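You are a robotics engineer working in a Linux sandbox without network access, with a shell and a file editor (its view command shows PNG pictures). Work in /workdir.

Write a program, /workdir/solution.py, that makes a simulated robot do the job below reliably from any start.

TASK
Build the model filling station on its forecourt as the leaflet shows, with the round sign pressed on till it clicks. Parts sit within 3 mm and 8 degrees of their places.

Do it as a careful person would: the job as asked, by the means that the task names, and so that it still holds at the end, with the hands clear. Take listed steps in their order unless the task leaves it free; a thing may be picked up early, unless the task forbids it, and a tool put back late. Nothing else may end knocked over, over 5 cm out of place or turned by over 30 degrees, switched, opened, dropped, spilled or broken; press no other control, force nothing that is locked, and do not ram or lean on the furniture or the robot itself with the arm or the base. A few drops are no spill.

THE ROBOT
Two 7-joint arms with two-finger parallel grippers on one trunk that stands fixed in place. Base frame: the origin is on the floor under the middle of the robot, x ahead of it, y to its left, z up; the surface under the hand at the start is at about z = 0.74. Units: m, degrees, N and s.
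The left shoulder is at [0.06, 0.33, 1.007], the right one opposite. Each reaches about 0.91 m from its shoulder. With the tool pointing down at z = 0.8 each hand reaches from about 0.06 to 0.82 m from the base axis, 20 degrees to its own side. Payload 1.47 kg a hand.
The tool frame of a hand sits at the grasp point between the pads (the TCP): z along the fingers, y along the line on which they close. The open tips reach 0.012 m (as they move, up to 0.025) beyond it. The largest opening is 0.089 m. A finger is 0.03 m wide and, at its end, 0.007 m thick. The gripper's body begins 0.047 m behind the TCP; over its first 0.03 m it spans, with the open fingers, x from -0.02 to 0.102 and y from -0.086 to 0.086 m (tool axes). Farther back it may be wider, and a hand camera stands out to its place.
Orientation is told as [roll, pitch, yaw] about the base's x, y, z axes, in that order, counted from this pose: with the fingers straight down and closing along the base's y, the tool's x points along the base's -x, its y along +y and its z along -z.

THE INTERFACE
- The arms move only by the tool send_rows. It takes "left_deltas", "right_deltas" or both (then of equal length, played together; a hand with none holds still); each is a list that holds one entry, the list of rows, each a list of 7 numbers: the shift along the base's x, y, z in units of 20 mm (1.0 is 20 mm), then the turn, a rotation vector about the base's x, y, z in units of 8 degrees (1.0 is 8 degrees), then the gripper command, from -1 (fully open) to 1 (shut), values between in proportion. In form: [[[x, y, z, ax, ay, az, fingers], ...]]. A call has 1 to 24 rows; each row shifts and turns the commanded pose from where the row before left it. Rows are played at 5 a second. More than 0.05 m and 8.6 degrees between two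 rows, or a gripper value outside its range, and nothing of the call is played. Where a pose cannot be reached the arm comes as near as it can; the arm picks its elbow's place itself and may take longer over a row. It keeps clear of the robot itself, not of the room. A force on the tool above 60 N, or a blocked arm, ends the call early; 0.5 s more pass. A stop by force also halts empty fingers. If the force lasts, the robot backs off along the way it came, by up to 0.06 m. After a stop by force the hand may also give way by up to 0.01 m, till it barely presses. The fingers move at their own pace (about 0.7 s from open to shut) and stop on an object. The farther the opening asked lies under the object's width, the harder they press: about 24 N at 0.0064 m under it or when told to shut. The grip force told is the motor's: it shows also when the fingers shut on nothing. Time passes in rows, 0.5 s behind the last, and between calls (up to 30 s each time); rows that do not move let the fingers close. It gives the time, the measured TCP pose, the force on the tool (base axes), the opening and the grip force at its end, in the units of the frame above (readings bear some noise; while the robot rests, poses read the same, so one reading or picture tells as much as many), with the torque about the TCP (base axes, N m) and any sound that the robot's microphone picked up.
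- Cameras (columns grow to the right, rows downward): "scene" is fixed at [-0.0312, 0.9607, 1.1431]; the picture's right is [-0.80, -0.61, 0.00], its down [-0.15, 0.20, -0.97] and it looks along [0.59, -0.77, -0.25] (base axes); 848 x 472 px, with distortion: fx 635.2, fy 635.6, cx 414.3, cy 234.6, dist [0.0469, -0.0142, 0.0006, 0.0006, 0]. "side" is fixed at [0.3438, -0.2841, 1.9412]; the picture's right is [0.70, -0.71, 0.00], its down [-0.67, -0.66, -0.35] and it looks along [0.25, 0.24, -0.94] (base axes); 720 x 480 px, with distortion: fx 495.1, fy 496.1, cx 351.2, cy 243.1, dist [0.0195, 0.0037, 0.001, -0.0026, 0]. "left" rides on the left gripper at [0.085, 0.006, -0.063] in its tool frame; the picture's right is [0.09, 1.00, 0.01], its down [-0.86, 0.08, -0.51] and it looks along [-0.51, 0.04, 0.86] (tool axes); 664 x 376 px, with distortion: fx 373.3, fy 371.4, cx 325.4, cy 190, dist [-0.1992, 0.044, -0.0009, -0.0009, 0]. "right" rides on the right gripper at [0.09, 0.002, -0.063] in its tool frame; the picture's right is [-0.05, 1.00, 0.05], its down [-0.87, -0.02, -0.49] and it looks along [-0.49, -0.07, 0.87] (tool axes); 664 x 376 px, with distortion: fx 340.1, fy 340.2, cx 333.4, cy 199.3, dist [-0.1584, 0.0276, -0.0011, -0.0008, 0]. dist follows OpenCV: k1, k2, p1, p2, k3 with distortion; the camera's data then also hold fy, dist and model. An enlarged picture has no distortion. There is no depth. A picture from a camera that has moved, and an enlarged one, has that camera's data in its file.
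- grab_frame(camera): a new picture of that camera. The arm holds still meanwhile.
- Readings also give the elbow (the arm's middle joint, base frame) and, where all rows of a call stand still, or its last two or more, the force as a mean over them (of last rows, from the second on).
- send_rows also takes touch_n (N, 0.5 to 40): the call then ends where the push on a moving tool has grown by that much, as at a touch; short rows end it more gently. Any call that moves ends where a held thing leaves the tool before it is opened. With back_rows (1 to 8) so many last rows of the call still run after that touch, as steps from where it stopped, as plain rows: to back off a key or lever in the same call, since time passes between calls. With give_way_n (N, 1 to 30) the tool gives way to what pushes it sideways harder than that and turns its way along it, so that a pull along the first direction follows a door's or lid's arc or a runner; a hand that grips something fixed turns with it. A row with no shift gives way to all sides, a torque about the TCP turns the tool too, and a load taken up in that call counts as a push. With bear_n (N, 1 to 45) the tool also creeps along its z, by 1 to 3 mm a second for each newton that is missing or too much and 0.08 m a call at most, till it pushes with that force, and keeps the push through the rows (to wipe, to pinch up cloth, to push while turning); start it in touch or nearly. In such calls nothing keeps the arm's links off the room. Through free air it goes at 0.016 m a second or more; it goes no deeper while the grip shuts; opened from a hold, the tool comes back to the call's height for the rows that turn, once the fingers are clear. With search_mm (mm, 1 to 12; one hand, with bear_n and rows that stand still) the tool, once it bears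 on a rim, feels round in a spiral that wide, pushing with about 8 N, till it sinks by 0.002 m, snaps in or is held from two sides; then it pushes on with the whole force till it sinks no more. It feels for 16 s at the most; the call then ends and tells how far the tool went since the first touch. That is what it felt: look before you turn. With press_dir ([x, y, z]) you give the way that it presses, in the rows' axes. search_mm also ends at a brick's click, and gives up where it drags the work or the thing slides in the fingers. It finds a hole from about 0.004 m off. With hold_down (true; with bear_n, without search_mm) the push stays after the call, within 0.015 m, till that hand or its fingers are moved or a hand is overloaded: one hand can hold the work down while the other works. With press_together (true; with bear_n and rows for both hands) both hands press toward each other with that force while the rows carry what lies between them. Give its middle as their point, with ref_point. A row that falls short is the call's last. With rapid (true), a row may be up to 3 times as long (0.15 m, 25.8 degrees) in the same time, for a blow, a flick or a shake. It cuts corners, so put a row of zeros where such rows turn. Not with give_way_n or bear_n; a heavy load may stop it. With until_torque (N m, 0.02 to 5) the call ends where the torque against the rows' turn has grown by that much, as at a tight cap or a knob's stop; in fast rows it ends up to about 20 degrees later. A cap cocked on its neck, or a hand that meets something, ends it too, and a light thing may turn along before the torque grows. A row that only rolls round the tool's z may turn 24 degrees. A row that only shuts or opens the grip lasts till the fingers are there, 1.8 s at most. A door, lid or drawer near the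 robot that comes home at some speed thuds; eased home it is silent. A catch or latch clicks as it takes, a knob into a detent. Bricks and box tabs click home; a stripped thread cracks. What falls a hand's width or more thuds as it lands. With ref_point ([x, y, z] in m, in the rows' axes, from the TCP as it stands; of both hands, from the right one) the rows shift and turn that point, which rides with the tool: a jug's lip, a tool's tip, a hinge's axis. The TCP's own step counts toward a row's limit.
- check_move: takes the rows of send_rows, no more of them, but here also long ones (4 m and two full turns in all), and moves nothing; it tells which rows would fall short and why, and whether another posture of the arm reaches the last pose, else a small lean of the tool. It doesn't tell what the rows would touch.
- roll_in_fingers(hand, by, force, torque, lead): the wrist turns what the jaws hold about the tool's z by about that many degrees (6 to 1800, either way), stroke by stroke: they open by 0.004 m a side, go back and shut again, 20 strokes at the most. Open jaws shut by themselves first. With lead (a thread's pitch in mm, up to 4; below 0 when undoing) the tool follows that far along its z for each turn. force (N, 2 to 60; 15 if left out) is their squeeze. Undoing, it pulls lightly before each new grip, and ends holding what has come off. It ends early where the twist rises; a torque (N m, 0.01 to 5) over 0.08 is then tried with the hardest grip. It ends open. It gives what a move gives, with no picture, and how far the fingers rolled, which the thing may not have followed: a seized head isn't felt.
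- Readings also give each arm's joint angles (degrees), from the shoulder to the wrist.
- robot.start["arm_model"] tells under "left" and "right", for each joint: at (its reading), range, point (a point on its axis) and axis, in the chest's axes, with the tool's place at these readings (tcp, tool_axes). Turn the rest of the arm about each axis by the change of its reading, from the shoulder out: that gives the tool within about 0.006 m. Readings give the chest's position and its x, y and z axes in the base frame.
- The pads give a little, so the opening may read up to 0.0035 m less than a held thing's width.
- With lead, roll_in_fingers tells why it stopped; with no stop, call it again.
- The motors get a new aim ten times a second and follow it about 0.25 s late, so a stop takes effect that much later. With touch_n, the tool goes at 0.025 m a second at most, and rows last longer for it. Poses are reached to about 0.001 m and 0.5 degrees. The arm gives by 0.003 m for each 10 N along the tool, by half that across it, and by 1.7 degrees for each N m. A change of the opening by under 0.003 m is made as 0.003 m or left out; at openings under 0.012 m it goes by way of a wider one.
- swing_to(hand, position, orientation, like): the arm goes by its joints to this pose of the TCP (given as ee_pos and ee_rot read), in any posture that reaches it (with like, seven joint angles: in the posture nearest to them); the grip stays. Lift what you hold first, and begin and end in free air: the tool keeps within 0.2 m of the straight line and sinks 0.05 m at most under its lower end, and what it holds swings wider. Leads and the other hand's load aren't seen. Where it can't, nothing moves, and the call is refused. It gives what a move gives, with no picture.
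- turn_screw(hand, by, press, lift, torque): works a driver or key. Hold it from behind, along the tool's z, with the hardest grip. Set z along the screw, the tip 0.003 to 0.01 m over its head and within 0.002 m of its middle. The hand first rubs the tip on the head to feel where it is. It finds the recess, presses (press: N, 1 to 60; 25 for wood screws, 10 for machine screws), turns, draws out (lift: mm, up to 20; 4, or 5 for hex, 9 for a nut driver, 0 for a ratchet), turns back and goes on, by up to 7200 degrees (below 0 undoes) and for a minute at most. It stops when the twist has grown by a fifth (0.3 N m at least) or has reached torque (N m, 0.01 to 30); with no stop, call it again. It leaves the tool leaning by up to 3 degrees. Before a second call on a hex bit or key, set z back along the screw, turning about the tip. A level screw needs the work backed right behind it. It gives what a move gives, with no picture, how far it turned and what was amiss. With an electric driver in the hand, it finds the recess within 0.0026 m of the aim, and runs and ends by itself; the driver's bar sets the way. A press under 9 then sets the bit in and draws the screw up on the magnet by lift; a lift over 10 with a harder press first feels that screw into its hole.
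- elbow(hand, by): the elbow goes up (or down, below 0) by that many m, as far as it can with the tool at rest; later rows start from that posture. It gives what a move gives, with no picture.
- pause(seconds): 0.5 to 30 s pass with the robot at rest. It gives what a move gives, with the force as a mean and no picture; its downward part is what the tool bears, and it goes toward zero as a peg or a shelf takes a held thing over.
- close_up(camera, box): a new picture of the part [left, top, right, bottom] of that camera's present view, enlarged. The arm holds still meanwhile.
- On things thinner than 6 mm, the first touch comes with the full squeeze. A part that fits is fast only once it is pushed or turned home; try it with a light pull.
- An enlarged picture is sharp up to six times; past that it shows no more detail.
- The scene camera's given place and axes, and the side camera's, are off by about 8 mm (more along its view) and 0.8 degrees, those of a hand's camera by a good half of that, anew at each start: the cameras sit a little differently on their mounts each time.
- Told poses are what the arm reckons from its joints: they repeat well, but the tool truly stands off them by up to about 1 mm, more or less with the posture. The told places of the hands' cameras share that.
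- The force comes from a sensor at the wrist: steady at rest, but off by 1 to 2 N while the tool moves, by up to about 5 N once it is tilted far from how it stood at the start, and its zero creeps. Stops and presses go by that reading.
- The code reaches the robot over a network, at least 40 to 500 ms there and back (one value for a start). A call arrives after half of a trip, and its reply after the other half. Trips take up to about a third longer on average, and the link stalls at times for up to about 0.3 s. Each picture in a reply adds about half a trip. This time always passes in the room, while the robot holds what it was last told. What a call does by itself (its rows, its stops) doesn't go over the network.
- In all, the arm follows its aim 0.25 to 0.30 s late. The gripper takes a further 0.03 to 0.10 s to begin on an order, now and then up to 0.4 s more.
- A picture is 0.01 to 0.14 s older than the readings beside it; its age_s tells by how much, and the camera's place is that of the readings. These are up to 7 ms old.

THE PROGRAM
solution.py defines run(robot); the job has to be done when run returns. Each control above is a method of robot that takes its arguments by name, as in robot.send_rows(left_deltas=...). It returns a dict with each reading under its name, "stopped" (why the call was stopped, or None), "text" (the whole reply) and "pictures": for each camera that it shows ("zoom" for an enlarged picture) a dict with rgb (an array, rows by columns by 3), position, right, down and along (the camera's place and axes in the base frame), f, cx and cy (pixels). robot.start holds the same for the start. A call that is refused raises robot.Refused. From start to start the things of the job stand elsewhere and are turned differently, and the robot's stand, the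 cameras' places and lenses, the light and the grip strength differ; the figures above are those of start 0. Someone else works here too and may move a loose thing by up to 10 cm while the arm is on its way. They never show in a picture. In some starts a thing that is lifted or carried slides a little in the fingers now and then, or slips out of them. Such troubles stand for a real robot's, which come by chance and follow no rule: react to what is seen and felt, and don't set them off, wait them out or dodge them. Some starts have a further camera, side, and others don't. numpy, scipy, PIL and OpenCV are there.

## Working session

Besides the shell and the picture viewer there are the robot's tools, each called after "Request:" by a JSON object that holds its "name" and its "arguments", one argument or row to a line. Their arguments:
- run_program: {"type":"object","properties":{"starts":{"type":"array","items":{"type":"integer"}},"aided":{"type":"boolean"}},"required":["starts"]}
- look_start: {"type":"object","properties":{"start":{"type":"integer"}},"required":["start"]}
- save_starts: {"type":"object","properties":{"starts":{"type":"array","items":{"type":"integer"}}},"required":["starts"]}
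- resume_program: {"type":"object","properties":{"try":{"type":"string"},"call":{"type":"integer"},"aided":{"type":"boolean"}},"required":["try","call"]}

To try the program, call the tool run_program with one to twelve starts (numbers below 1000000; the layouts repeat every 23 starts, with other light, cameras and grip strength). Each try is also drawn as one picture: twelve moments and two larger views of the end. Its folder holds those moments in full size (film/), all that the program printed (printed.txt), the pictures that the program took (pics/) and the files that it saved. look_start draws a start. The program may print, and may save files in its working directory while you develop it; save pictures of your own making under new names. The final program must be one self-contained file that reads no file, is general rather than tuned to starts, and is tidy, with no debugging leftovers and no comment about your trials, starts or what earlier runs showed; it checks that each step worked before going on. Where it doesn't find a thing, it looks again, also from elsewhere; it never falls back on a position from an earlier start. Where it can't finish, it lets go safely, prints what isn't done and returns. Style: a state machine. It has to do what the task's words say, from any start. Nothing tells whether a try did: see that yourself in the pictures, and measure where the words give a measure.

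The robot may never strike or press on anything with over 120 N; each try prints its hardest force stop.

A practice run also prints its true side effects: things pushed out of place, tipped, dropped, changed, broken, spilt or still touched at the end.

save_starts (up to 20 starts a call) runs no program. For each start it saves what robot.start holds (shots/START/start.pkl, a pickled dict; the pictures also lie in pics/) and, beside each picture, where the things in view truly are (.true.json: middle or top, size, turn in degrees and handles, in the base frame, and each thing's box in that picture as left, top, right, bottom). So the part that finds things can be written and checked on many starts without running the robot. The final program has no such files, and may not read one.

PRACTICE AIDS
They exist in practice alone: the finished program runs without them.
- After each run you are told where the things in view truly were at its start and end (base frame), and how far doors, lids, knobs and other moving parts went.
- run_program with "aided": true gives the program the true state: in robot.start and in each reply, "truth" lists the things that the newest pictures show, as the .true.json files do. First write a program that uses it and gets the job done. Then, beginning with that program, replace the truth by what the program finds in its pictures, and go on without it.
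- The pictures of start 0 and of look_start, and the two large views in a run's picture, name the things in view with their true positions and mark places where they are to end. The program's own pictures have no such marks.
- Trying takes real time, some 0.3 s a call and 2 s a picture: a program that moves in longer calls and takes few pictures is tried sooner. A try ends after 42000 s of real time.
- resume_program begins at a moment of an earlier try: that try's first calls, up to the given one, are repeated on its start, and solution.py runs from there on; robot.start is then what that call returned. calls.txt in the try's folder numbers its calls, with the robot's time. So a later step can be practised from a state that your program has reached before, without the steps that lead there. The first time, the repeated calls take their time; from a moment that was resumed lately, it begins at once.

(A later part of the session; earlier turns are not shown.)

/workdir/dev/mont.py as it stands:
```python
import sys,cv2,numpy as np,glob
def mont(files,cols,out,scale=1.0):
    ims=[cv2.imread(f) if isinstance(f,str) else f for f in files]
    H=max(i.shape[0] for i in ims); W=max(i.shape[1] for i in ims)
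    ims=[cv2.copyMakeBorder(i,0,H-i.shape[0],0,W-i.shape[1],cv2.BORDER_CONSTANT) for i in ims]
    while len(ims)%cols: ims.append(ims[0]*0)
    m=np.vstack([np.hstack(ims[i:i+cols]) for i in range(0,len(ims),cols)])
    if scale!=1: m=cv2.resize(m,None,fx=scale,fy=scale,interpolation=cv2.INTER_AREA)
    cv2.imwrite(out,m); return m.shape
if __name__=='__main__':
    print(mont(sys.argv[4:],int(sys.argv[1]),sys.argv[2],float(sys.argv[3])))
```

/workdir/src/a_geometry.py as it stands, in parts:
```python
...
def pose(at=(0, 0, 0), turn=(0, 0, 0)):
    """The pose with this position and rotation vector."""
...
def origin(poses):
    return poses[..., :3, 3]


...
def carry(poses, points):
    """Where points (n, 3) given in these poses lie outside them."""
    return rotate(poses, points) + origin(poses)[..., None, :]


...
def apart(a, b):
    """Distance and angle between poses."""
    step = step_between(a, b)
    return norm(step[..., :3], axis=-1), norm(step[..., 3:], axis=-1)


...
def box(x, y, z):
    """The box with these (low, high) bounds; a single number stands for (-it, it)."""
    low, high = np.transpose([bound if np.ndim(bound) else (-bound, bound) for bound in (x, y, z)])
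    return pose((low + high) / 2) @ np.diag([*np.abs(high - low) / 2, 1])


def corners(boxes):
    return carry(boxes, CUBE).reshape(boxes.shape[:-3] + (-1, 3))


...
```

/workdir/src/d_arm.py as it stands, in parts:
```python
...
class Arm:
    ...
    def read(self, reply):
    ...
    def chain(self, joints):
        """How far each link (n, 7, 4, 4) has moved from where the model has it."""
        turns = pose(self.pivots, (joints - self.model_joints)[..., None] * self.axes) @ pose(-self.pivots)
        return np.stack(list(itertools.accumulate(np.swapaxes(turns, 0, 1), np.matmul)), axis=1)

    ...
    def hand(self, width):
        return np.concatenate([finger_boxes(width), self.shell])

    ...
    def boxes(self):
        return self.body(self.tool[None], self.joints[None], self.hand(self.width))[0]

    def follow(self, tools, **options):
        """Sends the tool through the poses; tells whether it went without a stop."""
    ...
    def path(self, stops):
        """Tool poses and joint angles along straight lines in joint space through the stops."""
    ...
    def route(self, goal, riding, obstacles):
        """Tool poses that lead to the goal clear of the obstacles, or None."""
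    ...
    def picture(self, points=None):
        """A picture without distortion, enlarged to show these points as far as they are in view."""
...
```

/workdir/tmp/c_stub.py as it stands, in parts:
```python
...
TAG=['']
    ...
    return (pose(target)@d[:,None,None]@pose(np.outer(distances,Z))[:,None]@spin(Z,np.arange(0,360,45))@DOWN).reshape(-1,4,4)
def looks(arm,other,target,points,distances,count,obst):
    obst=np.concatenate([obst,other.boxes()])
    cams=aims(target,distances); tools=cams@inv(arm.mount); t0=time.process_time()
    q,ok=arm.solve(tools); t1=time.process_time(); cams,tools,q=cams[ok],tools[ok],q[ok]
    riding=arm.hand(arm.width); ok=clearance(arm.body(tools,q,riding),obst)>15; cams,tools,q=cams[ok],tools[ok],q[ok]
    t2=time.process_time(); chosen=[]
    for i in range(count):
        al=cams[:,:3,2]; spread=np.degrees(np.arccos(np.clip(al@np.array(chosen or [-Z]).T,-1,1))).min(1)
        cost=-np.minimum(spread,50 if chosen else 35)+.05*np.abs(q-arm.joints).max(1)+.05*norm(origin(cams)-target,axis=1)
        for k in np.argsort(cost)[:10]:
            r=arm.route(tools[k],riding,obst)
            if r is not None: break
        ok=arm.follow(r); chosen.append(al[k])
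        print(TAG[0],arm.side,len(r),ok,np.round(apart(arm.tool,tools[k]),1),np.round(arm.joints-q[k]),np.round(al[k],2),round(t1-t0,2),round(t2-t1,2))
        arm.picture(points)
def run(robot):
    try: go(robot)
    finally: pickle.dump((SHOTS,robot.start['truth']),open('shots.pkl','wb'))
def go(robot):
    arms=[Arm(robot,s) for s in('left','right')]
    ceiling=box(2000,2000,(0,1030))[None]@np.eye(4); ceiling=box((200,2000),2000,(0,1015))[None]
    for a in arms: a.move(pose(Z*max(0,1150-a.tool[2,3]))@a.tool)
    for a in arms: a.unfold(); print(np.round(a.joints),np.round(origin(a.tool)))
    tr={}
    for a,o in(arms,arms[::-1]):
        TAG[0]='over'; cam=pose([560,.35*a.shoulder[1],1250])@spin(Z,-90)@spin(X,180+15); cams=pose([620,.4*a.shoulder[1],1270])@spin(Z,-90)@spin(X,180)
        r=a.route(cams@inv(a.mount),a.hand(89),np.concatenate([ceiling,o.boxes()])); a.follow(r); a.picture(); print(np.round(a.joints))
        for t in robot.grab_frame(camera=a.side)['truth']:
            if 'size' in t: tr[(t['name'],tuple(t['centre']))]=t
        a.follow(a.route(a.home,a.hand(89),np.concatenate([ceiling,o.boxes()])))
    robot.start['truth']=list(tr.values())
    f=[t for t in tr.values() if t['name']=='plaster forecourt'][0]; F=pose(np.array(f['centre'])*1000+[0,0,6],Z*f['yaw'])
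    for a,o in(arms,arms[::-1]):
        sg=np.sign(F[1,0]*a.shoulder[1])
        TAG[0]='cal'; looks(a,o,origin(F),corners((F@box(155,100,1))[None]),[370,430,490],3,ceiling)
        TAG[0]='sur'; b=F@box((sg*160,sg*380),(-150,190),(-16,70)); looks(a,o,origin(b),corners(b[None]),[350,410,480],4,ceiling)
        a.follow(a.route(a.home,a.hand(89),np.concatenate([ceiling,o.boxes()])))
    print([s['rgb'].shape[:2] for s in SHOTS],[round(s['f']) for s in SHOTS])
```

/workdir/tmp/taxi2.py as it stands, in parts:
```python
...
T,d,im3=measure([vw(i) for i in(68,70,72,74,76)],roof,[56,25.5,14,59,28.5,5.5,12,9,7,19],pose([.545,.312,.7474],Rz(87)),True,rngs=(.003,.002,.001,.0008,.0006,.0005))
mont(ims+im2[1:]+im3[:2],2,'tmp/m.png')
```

```bash
cd /workdir && python3 - <<'EOF'
import pickle,sys,cv2; sys.path.insert(0,'dev')
from mont import mont
S,_=pickle.load(open('runs/017_start4/shots.pkl','rb'))
mont([s['rgb'][...,::-1].copy() for s in S],2,'tmp/m.png'); print([{k:v for k,v in s.items() if k in('f','cx','cy','along','age_s')} for s in S])
s=open('tmp/c_stub.py').read()
s=s.replace("""    f=[t for t in tr.values() if t['name']=='plaster forecourt'][0]; F=pose(np.array(f['centre'])*1000+[0,0,6],Z*f['yaw'])
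""","""    nm={t['name']:t for t in tr.values()}
    if 'plaster forecourt' in nm: f=nm['plaster forecourt']; F=pose(np.array(f['centre'])*1000+[0,0,6],Z*f['yaw'])
    else: f=nm['model filling station leaflet']; F=pose(np.array(f['centre'])*1000,Z*f['yaw'])@pose([-366,-285,-109])
""").replace("round(t1-t0,2),round(t2-t1,2))","round(norm(carry(arm.chain(arm.joints[None])[0,3],arm.pivots[3:4])-carry(arm.chain(q[k][None])[0,3],arm.pivots[3:4]))))")
open('tmp/c_stub.py','w').write(s)
EOF
cat src/a_geometry.py src/d_arm.py tmp/c_stub.py > solution.py
```

```text
[{'along': array([-0.0025,  0.0031, -1.    ]), 'f': 302.3, 'cx': 337.9, 'cy': 195.3, 'age_s': 0.019}, {'along': array([ 0.0051,  0.0031, -1.    ]), 'f': 289.1, 'cx': 314.5, 'cy': 182.9, 'age_s': 0.034}]
```

View /workdir/tmp/m.png

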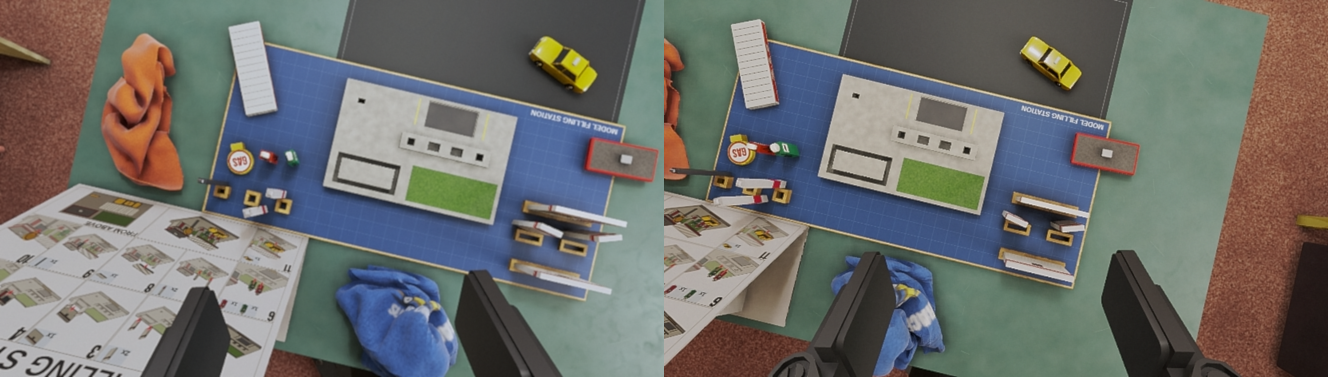

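Request:
{"name": "run_program", "arguments": {
  "starts": [4],
  "aided": true
}}

```text
start 4: the program ran to its end; ended at 103 s after 49 calls; force stops 0; side effects: none; picture: runs/018_start4/film.png
truly, at the start (base frame, m): shop front middle [0.588, -0.257, 0.779], turned -103.0 degrees; long shop wall middle [0.486, -0.233, 0.779], turned -103.0 degrees; short shop wall middle [0.554, -0.286, 0.779], turned 5.0 degrees; short shop wall middle [0.566, -0.197, 0.779], turned -24.0 degrees; shop roof middle [0.681, -0.367, 0.751], turned 79.0 degrees; red fuel pump middle [0.686, 0.245, 0.771], turned -105.0 degrees; green fuel pump middle [0.684, 0.206, 0.771], turned -163.0 degrees; canopy column middle [0.624, 0.227, 0.792], turned -14.0 degrees; canopy column middle [0.596, 0.26, 0.792], turned -166.0 degrees; station canopy middle [0.843, 0.276, 0.747], turned 11.0 degrees; sign pole middle [0.642, 0.327, 0.791], turned -101.0 degrees; model taxi middle [0.849, -0.268, 0.75], turned 53.0 degrees; round sign middle [0.685, 0.3, 0.748], turned -80.0 degrees; club t-shirt middle [0.4, 0.021, 0.77], its own corners (two of the hem, then the upper outer ends) [[0.424, 0.099, 0.735], [0.423, 0.017, 0.735], [0.301, 0.025, 0.736], [0.479, 0.064, 0.738]], the middle of its top edge [0.328, -0.058, 0.735], 17% lying open; model filling station leaflet middle [0.501, 0.407, 0.866], turned 77.0 degrees
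truly, at the end (base frame, m): shop front middle [0.588, -0.257, 0.779], turned -103.0 degrees; long shop wall middle [0.486, -0.233, 0.779], turned -103.0 degrees; short shop wall middle [0.554, -0.286, 0.779], turned 5.0 degrees; short shop wall middle [0.566, -0.197, 0.779], turned -24.0 degrees; shop roof middle [0.681, -0.367, 0.751], turned 79.0 degrees; red fuel pump middle [0.686, 0.245, 0.771], turned -105.0 degrees; green fuel pump middle [0.684, 0.206, 0.771], turned -163.0 degrees; canopy column middle [0.624, 0.227, 0.792], turned -14.0 degrees; canopy column middle [0.596, 0.26, 0.792], turned -166.0 degrees; station canopy middle [0.843, 0.276, 0.747], turned 11.0 degrees; sign pole middle [0.642, 0.327, 0.791], turned -101.0 degrees; model taxi middle [0.849, -0.268, 0.75], turned 53.0 degrees; round sign middle [0.685, 0.3, 0.748], turned -80.0 degrees; model filling station leaflet middle [0.501, 0.407, 0.866], turned 77.0 degrees
[-21. -34.   1. 117.   0.  97. -20.] [ 330.  430. 1150.]
[-19. -34.  -1. 117.  -0.  97. -20.] [ 330. -429. 1150.]
[-11.  -6.  35. 100. -12.  59.  32.]
[ -9.  -8.  32. 103. -12.  56.  26.]
cal left 30 True [0.6 0.3] [-33.   1.  35.  -0.  -4.   1.   3.] [ 0.58  0.33 -0.74] 12
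cal left 15 True [1.3 0.3] [-20.   2.  25.   1. -12.  -2.   6.] [-0.13 -0.22 -0.97] 32
cal left 8 True [1.6 0.2] [-21.   2.  30.   1. -17.   0.   8.] [ 0.13  0.22 -0.97] 38
sur left 8 True [1.2 0.2] [-17.   2.  27.  -1. -14.   3.   7.] [ 0.33  0.58 -0.74] 35
sur left 19 True [0.8 0.2] [-13.   1.  18.   0. -10.  -2.   5.] [-0.13 -0.22 -0.97] 23
sur left 26 True [1.3 0.4] [ 2.  0. -2.  0.  0. -0.  0.] [ 0.58 -0.33 -0.74] 1
sur left 18 True [0.4 0.2] [-8.  0. 12. -0. -6.  2.  2.] [ 0.22  0.13 -0.97] 15
cal right 29 True [1.  0.3] [-30.   0.  31.  -0.  -2.   1.   2.] [ 0.58 -0.33 -0.74] 5
cal right 15 True [1.3 0.2] [-14.   1.  17.   0.  -8.  -2.   5.] [-0.13  0.22 -0.97] 21
cal right 8 True [1.2 0.2] [-17.   1.  23.   0. -12.  -0.   6.] [ 0.13 -0.22 -0.97] 29
sur right 7 True [1.4 0.3] [-10.   0.  12.   0.  -3.   1.   2.] [-0.   -0.67 -0.74] 12
sur right 13 True [0.3 0.2] [ 5.  0. -5. -0. -0.  0.  1.] [-0.13  0.22 -0.97] 1
sur right 24 True [0.7 0.3] [ 39.  -7. -26.   2. -27.  -8.  24.] [ 0.67 -0.   -0.74] 144
sur right 11 True [1.4 0.4] [ 18.  -0. -17.   0.  -3.  -1.   2.] [ 0.13 -0.22 -0.97] 10
[(377, 664), (377, 664), (377, 664), (377, 664), (377, 664), (377, 664), (377, 664), (377, 664), (377, 664), (377, 664), (377, 664), (377, 664), (377, 664), (377, 664), (377, 664), (377, 664)] [302, 289, 600, 559, 432, 511, 349, 406, 582, 550, 436, 507, 457, 389, 433, 584]
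```

```bash
cd /workdir && cat > dev/show.py <<'EOF'
"""show.py run cols scale indices|tags -> tmp/m.png"""
import sys,pickle,glob; sys.path.insert(0,'/workdir/dev')
from mont import mont
import cv2
d=glob.glob(f'/workdir/runs/{int(sys.argv[1]):03d}_*')[0]
S=pickle.load(open(d+'/shots.pkl','rb'))
if isinstance(S,tuple): S=S[0]
if len(sys.argv)==2: print(' '.join(f"{i}:{s['tag']}" for i,s in enumerate(S))); sys.exit()
sel=[]
for a in sys.argv[4:]:
    sel+=[int(a)] if a.lstrip('-').isdigit() else [i for i,s in enumerate(S) if a in s['tag']]
ims=[]
for i in sel:
    im=S[i]['rgb'][...,::-1].copy(); cv2.putText(im,str(i),(5,22),0,.8,(0,255,255),2); ims.append(im)
print(mont(ims,int(sys.argv[2]),'/workdir/tmp/m.png',float(sys.argv[3])))
EOF
python3 dev/show.py 18 3 0.85 sur 2
```

```text
(961, 1693, 3)
```

View /workdir/tmp/m.png

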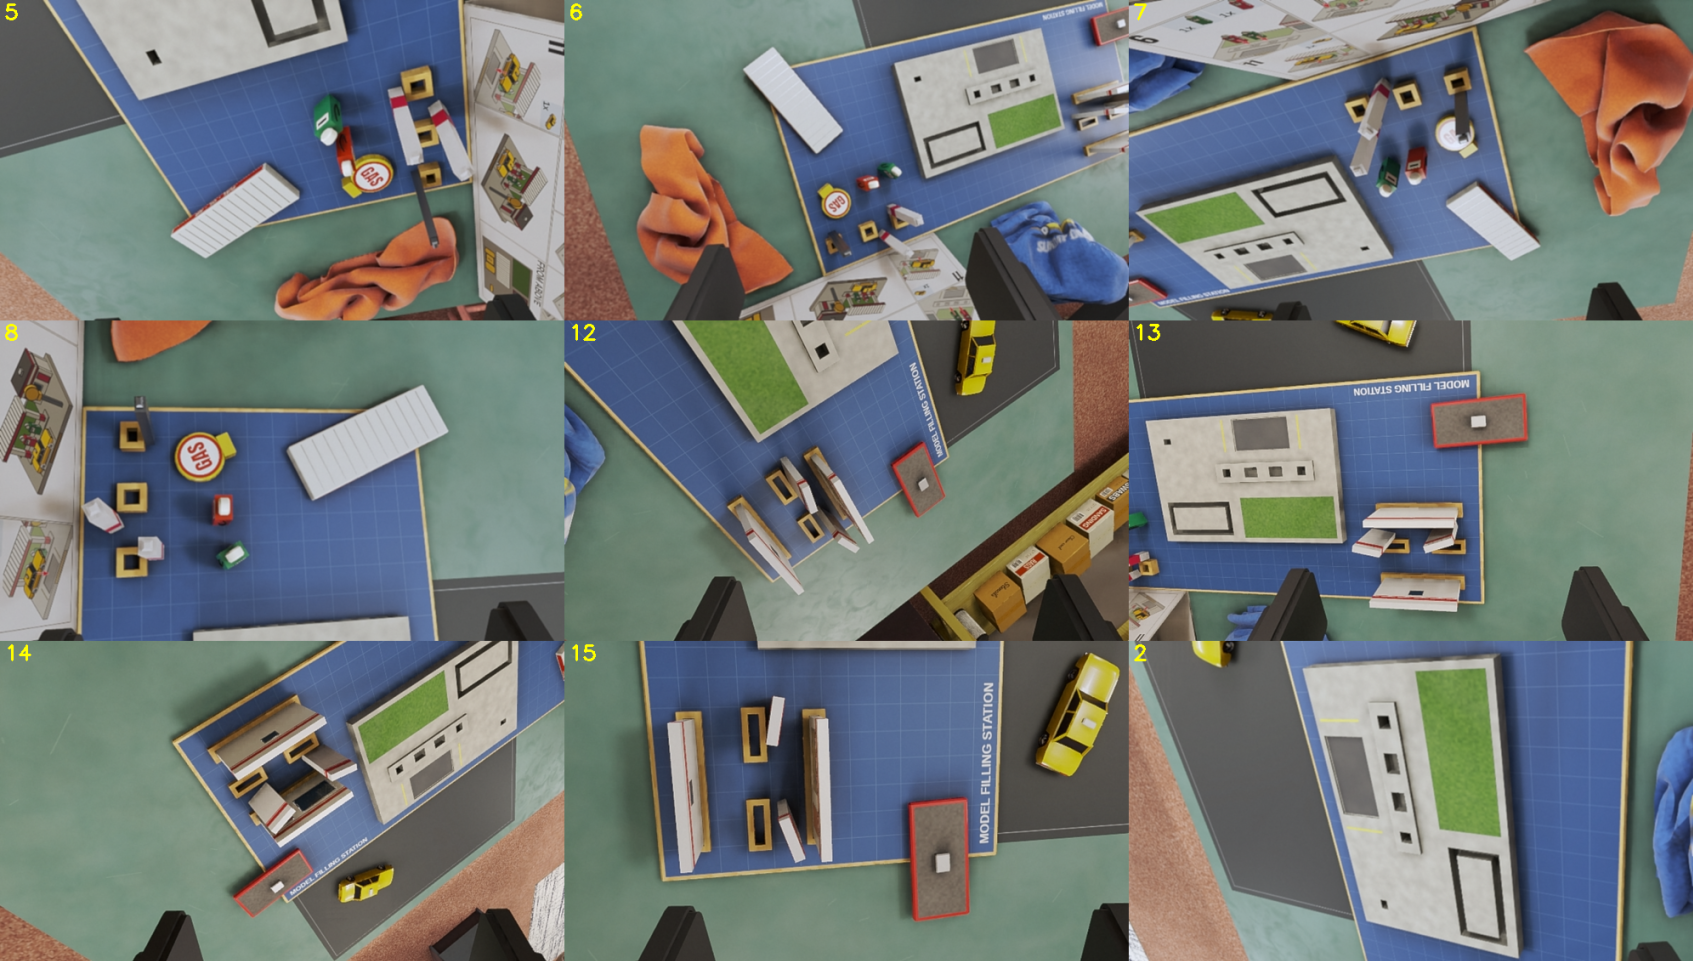

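```bash
cd /workdir && python3 - <<'EOF'
s=open('tmp/c_stub.py').read()
a=s.index("    for a,o in(arms,arms[::-1]):\n        sg=")
s=s[:a]+'''    ceiling=np.array([F@box(600,(-330,330),(-24,110)),F@pose([366,188,-24],-27*X)@box(212,(-3,8),(0,300))])
    for a,o in(arms,arms[::-1]):
        sg=np.sign(F[1,0]*a.shoulder[1])
        TAG[0]='cal'; looks(a,o,origin(F),corners((F@box(150,95,1))[None]),[240,300,360],4,ceiling)
        TAG[0]='sur'; b=F@box((sg*190,sg*340),(-20,180),(-16,70)); looks(a,o,origin(b),corners(b[None]),[230,290,350],4,ceiling,True)
        a.follow(a.route(a.home,a.hand(89),np.concatenate([ceiling,o.boxes()])))
'''
s=s.replace("count,obst):","count,obst,wide=False):").replace("""        print(TAG[0],""","""        dev=lambda:round(norm(carry(arm.chain(arm.joints[None])[0,3],arm.pivots[3:4])-carry(arm.chain(q[k][None])[0,3],arm.pivots[3:4])))
        if dev()>50:
            d0=dev(); t=arm.tool; arm.read(arm.robot.elbow(hand=arm.side,by=.3)); print('elbow',d0,dev(),np.round(apart(t,arm.tool),1),arm.stopped)
        if 0: print(TAG[0],""").replace("        arm.picture(points)\n","        arm.picture(points)\n        if wide: TAG[0]='wide'; arm.picture(); TAG[0]='sur'\n").replace("; print(np.round(a.joints),np.round(origin(a.tool)))","; assert abs(a.joints[2])<15").replace("; print(np.round(a.joints))","")
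open('tmp/c_stub.py','w').write(s)
EOF
cat src/a_geometry.py src/d_arm.py tmp/c_stub.py > solution.py
```

```text
(no output)
```

Request:
{"name": "run_program", "arguments": {
  "starts": [0,2,9,10,13,19],
  "aided": true
}}

```text
start 0: the program ran to its end; ended at 142 s after 61 calls; force stops 0; side effects: none; picture: runs/019_start0/film.png
truly, at the start (base frame, m): shop front middle [0.762, 0.267, 0.786], turned 94.0 degrees; long shop wall middle [0.657, 0.26, 0.786], turned -86.0 degrees; short shop wall middle [0.706, 0.304, 0.786], turned -176.0 degrees; short shop wall middle [0.726, 0.23, 0.786], turned -177.0 degrees; shop roof middle [0.545, 0.312, 0.757], turned 87.0 degrees; red fuel pump middle [0.668, -0.205, 0.777], turned 118.0 degrees; green fuel pump middle [0.674, -0.259, 0.777], turned -28.0 degrees; canopy column middle [0.786, -0.204, 0.798], turned 90.0 degrees; canopy column middle [0.781, -0.237, 0.798], turned 16.0 degrees; station canopy middle [0.605, -0.296, 0.754], turned 138.0 degrees; sign pole middle [0.81, -0.296, 0.798], turned 96.0 degrees; model taxi middle [0.406, 0.304, 0.756], turned -155.0 degrees; round sign middle [0.622, -0.224, 0.754], turned -103.0 degrees; plaster forecourt middle [0.626, -0.005, 0.758], turned -86.0 degrees; blue project board middle [0.656, -0.003, 0.75], turned -86.0 degrees
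truly, at the end (base frame, m): shop front middle [0.762, 0.267, 0.786], turned 94.0 degrees; long shop wall middle [0.657, 0.26, 0.786], turned -86.0 degrees; short shop wall middle [0.706, 0.304, 0.786], turned -176.0 degrees; short shop wall middle [0.726, 0.23, 0.786], turned -177.0 degrees; shop roof middle [0.545, 0.312, 0.757], turned 87.0 degrees; red fuel pump middle [0.668, -0.205, 0.777], turned 118.0 degrees; green fuel pump middle [0.674, -0.259, 0.777], turned -28.0 degrees; canopy column middle [0.786, -0.204, 0.798], turned 90.0 degrees; canopy column middle [0.781, -0.237, 0.798], turned 16.0 degrees; station canopy middle [0.605, -0.296, 0.754], turned 138.0 degrees; sign pole middle [0.81, -0.296, 0.798], turned 96.0 degrees; model taxi middle [0.406, 0.304, 0.756], turned -155.0 degrees; round sign middle [0.622, -0.224, 0.754], turned -103.0 degrees

start 2: the program ran to its end; ended at 111 s after 62 calls; force stops 0; side effects: none; picture: runs/019_start2/film.png
truly, at the start (base frame, m): shop front middle [0.843, 0.241, 0.789], turned 82.0 degrees; long shop wall middle [0.739, 0.256, 0.789], turned 82.0 degrees; short shop wall middle [0.796, 0.288, 0.789], turned 172.0 degrees; short shop wall middle [0.759, 0.209, 0.789], turned 162.0 degrees; shop roof middle [0.664, 0.282, 0.76], turned 89.0 degrees; red fuel pump middle [0.647, -0.265, 0.78], turned 63.0 degrees; green fuel pump middle [0.663, -0.235, 0.78], turned -177.0 degrees; canopy column middle [0.768, -0.196, 0.801], turned -117.0 degrees; canopy column middle [0.733, -0.281, 0.801], turned 92.0 degrees; station canopy middle [0.466, -0.241, 0.755], turned -153.0 degrees; sign pole middle [0.73, -0.333, 0.801], turned 93.0 degrees; model taxi middle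 [0.58, 0.331, 0.768], turned 44.0 degrees; round sign middle [0.61, -0.299, 0.757], turned -158.0 degrees; plaster forecourt middle [0.653, 0.003, 0.761], turned -98.0 degrees; blue project board middle [0.682, -0.001, 0.753], turned -98.0 degrees
truly, at the end (base frame, m): shop front middle [0.843, 0.241, 0.789], turned 82.0 degrees; long shop wall middle [0.739, 0.256, 0.789], turned 82.0 degrees; short shop wall middle [0.796, 0.288, 0.789], turned 172.0 degrees; short shop wall middle [0.759, 0.209, 0.789], turned 162.0 degrees; shop roof middle [0.664, 0.282, 0.76], turned 89.0 degrees; red fuel pump middle [0.647, -0.265, 0.78], turned 63.0 degrees; green fuel pump middle [0.663, -0.235, 0.78], turned -177.0 degrees; canopy column middle [0.768, -0.196, 0.801], turned -117.0 degrees; canopy column middle [0.733, -0.281, 0.801], turned 92.0 degrees; station canopy middle [0.466, -0.241, 0.755], turned -153.0 degrees; sign pole middle [0.73, -0.333, 0.801], turned 93.0 degrees; model taxi middle [0.58, 0.331, 0.768], turned 44.0 degrees; round sign middle [0.61, -0.299, 0.757], turned -158.0 degrees
elbow 76 56 [0.7 0. ] None
elbow 51 14 [0.6 0.1] None

start 9: the program ran to its end; ended at 124 s after 59 calls; force stops 0; side effects: none; picture: runs/019_start9/film.png
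truly, at the start (base frame, m): shop front middle [0.518, -0.218, 0.78], turned 85.0 degrees; long shop wall middle [0.588, -0.205, 0.78], turned 86.0 degrees; short shop wall middle [0.549, -0.252, 0.78], turned -8.0 degrees; short shop wall middle [0.56, -0.173, 0.78], turned -8.0 degrees; shop roof middle [0.667, -0.24, 0.751], turned -115.0 degrees; red fuel pump middle [0.709, 0.313, 0.771], turned 95.0 degrees; green fuel pump middle [0.668, 0.239, 0.771], turned 141.0 degrees; canopy column middle [0.583, 0.238, 0.792], turned -106.0 degrees; canopy column middle [0.588, 0.316, 0.792], turned -99.0 degrees; station canopy middle [0.846, 0.253, 0.748], turned 0.0 degrees; sign pole middle [0.622, 0.376, 0.792], turned -117.0 degrees; model taxi middle [0.756, -0.291, 0.758], turned -102.0 degrees; round sign middle [0.664, 0.387, 0.747], turned 30.0 degrees; club t-shirt middle [0.394, 0.042, 0.771], its own corners (two of the hem, then the upper outer ends) [[0.412, 0.121, 0.736], [0.418, 0.039, 0.735], [0.296, 0.037, 0.737], [0.469, 0.091, 0.738]], the middle of its top edge [0.33, -0.043, 0.736], 17% lying open; model filling station leaflet middle [0.462, 0.435, 0.867], turned 82.0 degrees; blue project board middle [0.663, 0.037, 0.744], turned 82.0 degrees
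truly, at the end (base frame, m): shop front middle [0.518, -0.218, 0.78], turned 85.0 degrees; long shop wall middle [0.588, -0.205, 0.78], turned 86.0 degrees; short shop wall middle [0.549, -0.252, 0.78], turned -8.0 degrees; short shop wall middle [0.56, -0.173, 0.78], turned -8.0 degrees; shop roof middle [0.667, -0.24, 0.751], turned -115.0 degrees; red fuel pump middle [0.709, 0.313, 0.771], turned 95.0 degrees; green fuel pump middle [0.668, 0.239, 0.771], turned 141.0 degrees; canopy column middle [0.583, 0.238, 0.792], turned -106.0 degrees; canopy column middle [0.588, 0.316, 0.792], turned -99.0 degrees; station canopy middle [0.846, 0.253, 0.748], turned 0.0 degrees; sign pole middle [0.622, 0.376, 0.792], turned -117.0 degrees; model taxi middle [0.756, -0.291, 0.758], turned -102.0 degrees; round sign middle [0.664, 0.387, 0.747], turned 30.0 degrees; model filling station leaflet middle [0.462, 0.435, 0.867], turned 82.0 degrees

start 10: the program ran to its end; ended at 111 s after 58 calls; force stops 0; side effects: none; picture: runs/019_start10/film.png
truly, at the start (base frame, m): shop front middle [0.657, 0.256, 0.794], turned 92.0 degrees; long shop wall middle [0.762, 0.259, 0.794], turned 92.0 degrees; short shop wall middle [0.708, 0.298, 0.794], turned -178.0 degrees; short shop wall middle [0.694, 0.199, 0.794], turned -168.0 degrees; shop roof middle [0.589, 0.254, 0.765], turned -70.0 degrees; red fuel pump middle [0.683, -0.271, 0.785], turned -47.0 degrees; green fuel pump middle [0.66, -0.236, 0.785], turned 99.0 degrees; canopy column middle [0.749, -0.236, 0.806], turned 79.0 degrees; canopy column middle [0.779, -0.245, 0.806], turned 109.0 degrees; station canopy middle [0.561, -0.27, 0.762], turned -121.0 degrees; sign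 pole middle [0.771, -0.343, 0.806], turned 108.0 degrees; model taxi middle [0.508, 0.298, 0.772], turned 85.0 degrees; round sign middle [0.67, -0.308, 0.782], turned 150.0 degrees; model filling station leaflet middle [0.91, -0.364, 0.88], turned -88.0 degrees; plaster forecourt middle [0.614, -0.007, 0.766], turned -88.0 degrees
truly, at the end (base frame, m): shop front middle [0.657, 0.256, 0.794], turned 92.0 degrees; long shop wall middle [0.762, 0.259, 0.794], turned 92.0 degrees; short shop wall middle [0.708, 0.298, 0.794], turned -178.0 degrees; short shop wall middle [0.694, 0.199, 0.794], turned -168.0 degrees; shop roof middle [0.589, 0.254, 0.765], turned -70.0 degrees; red fuel pump middle [0.683, -0.271, 0.785], turned -47.0 degrees; green fuel pump middle [0.66, -0.236, 0.785], turned 99.0 degrees; canopy column middle [0.749, -0.236, 0.806], turned 79.0 degrees; canopy column middle [0.779, -0.245, 0.806], turned 109.0 degrees; station canopy middle [0.561, -0.27, 0.762], turned -121.0 degrees; sign pole middle [0.771, -0.343, 0.806], turned 108.0 degrees; model taxi middle [0.508, 0.298, 0.772], turned 85.0 degrees; round sign middle [0.67, -0.308, 0.782], turned 150.0 degrees

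start 13: the program ran to its end; ended at 118 s after 59 calls; force stops 0; side effects: none; picture: runs/019_start13/film.png
truly, at the start (base frame, m): shop front middle [0.724, 0.444, 0.776], turned -88.0 degrees; long shop wall middle [0.636, 0.421, 0.776], turned -88.0 degrees; short shop wall middle [0.666, 0.456, 0.776], turned -167.0 degrees; short shop wall middle [0.704, 0.371, 0.776], turned -180.0 degrees; shop roof middle [0.363, 0.389, 0.74], turned 100.0 degrees; red fuel pump middle [0.643, -0.105, 0.768], turned 143.0 degrees; green fuel pump middle [0.637, -0.035, 0.768], turned 118.0 degrees; canopy column middle [0.752, -0.067, 0.789], turned -176.0 degrees; canopy column middle [0.748, -0.103, 0.789], turned 92.0 degrees; station canopy middle [0.485, -0.154, 0.744], turned 129.0 degrees; sign pole middle [0.763, -0.145, 0.788], turned 92.0 degrees; model taxi middle [0.564, 0.45, 0.755], turned -46.0 degrees; round sign middle [0.682, -0.078, 0.744], turned 90.0 degrees; plaster forecourt middle [0.594, 0.157, 0.748], turned -88.0 degrees; blue project board middle [0.624, 0.158, 0.74], turned -88.0 degrees
truly, at the end (base frame, m): shop front middle [0.724, 0.444, 0.776], turned -88.0 degrees; long shop wall middle [0.636, 0.421, 0.776], turned -88.0 degrees; short shop wall middle [0.666, 0.456, 0.776], turned -167.0 degrees; short shop wall middle [0.704, 0.371, 0.776], turned -180.0 degrees; shop roof middle [0.363, 0.389, 0.74], turned 100.0 degrees; red fuel pump middle [0.643, -0.105, 0.768], turned 143.0 degrees; green fuel pump middle [0.637, -0.035, 0.768], turned 118.0 degrees; canopy column middle [0.752, -0.067, 0.789], turned -176.0 degrees; canopy column middle [0.748, -0.103, 0.789], turned 92.0 degrees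; station canopy middle [0.485, -0.154, 0.744], turned 129.0 degrees; sign pole middle [0.763, -0.145, 0.788], turned 92.0 degrees; model taxi middle [0.564, 0.45, 0.755], turned -46.0 degrees; round sign middle [0.682, -0.078, 0.744], turned 90.0 degrees
elbow 79 61 [0.3 0.1] None

start 19: the program ran to its end; ended at 118 s after 62 calls; force stops 0; side effects: none; picture: runs/019_start19/film.png
truly, at the start (base frame, m): shop front middle [0.646, -0.295, 0.779], turned -96.0 degrees; long shop wall middle [0.511, -0.258, 0.779], turned -98.0 degrees; short shop wall middle [0.574, -0.311, 0.779], turned -6.0 degrees; short shop wall middle [0.584, -0.231, 0.779], turned -7.0 degrees; shop roof middle [0.72, -0.258, 0.751], turned -108.0 degrees; red fuel pump middle [0.693, 0.164, 0.771], turned -30.0 degrees; green fuel pump middle [0.689, 0.256, 0.771], turned 139.0 degrees; canopy column middle [0.591, 0.227, 0.792], turned 164.0 degrees; canopy column middle [0.619, 0.266, 0.792], turned 111.0 degrees; station canopy middle [0.824, 0.246, 0.747], turned -41.0 degrees; sign pole middle [0.604, 0.312, 0.791], turned -97.0 degrees; model taxi middle [0.919, -0.254, 0.75], turned -136.0 degrees; round sign middle [0.636, 0.222, 0.748], turned 149.0 degrees; club t-shirt middle [0.412, -0.022, 0.77], its own corners (two of the hem, then the upper outer ends) [[0.427, 0.058, 0.735], [0.436, -0.024, 0.735], [0.314, -0.029, 0.737], [0.486, 0.03, 0.738]], the middle of its top edge [0.35, -0.108, 0.735], 17% lying open; model filling station leaflet middle [0.469, 0.373, 0.866], turned 83.0 degrees; blue project board middle [0.681, -0.019, 0.743], turned 83.0 degrees
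truly, at the end (base frame, m): shop front middle [0.646, -0.295, 0.779], turned -96.0 degrees; long shop wall middle [0.511, -0.258, 0.779], turned -98.0 degrees; short shop wall middle [0.574, -0.311, 0.779], turned -6.0 degrees; short shop wall middle [0.584, -0.231, 0.779], turned -7.0 degrees; shop roof middle [0.72, -0.258, 0.751], turned -108.0 degrees; red fuel pump middle [0.693, 0.164, 0.771], turned -30.0 degrees; green fuel pump middle [0.689, 0.256, 0.771], turned 139.0 degrees; canopy column middle [0.591, 0.227, 0.792], turned 164.0 degrees; canopy column middle [0.619, 0.266, 0.792], turned 111.0 degrees; station canopy middle [0.824, 0.246, 0.747], turned -41.0 degrees; sign pole middle [0.604, 0.312, 0.791], turned -97.0 degrees; model taxi middle [0.919, -0.254, 0.75], turned -136.0 degrees; round sign middle [0.636, 0.222, 0.748], turned 149.0 degrees; model filling station leaflet middle [0.469, 0.373, 0.866], turned 83.0 degrees
```

```bash
cd /workdir && ls runs/019_start0 && python3 - <<'EOF'
import pickle,sys,cv2; sys.path.insert(0,'dev')
from mont import mont
ims=[]
for s in(2,9,10,13,19,0):
    S,_=pickle.load(open(f'runs/019_start{s}/shots.pkl','rb')); su=[x for x in S if x['tag']=='sur']
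    ims+=[su[i]['rgb'][...,::-1].copy() for i in(0,4)]
mont(ims,3,'tmp/m.png',.85)
EOF
```

```text
calls.txt
film
film.png
pics
printed.txt
shots.pkl
solution.py
```

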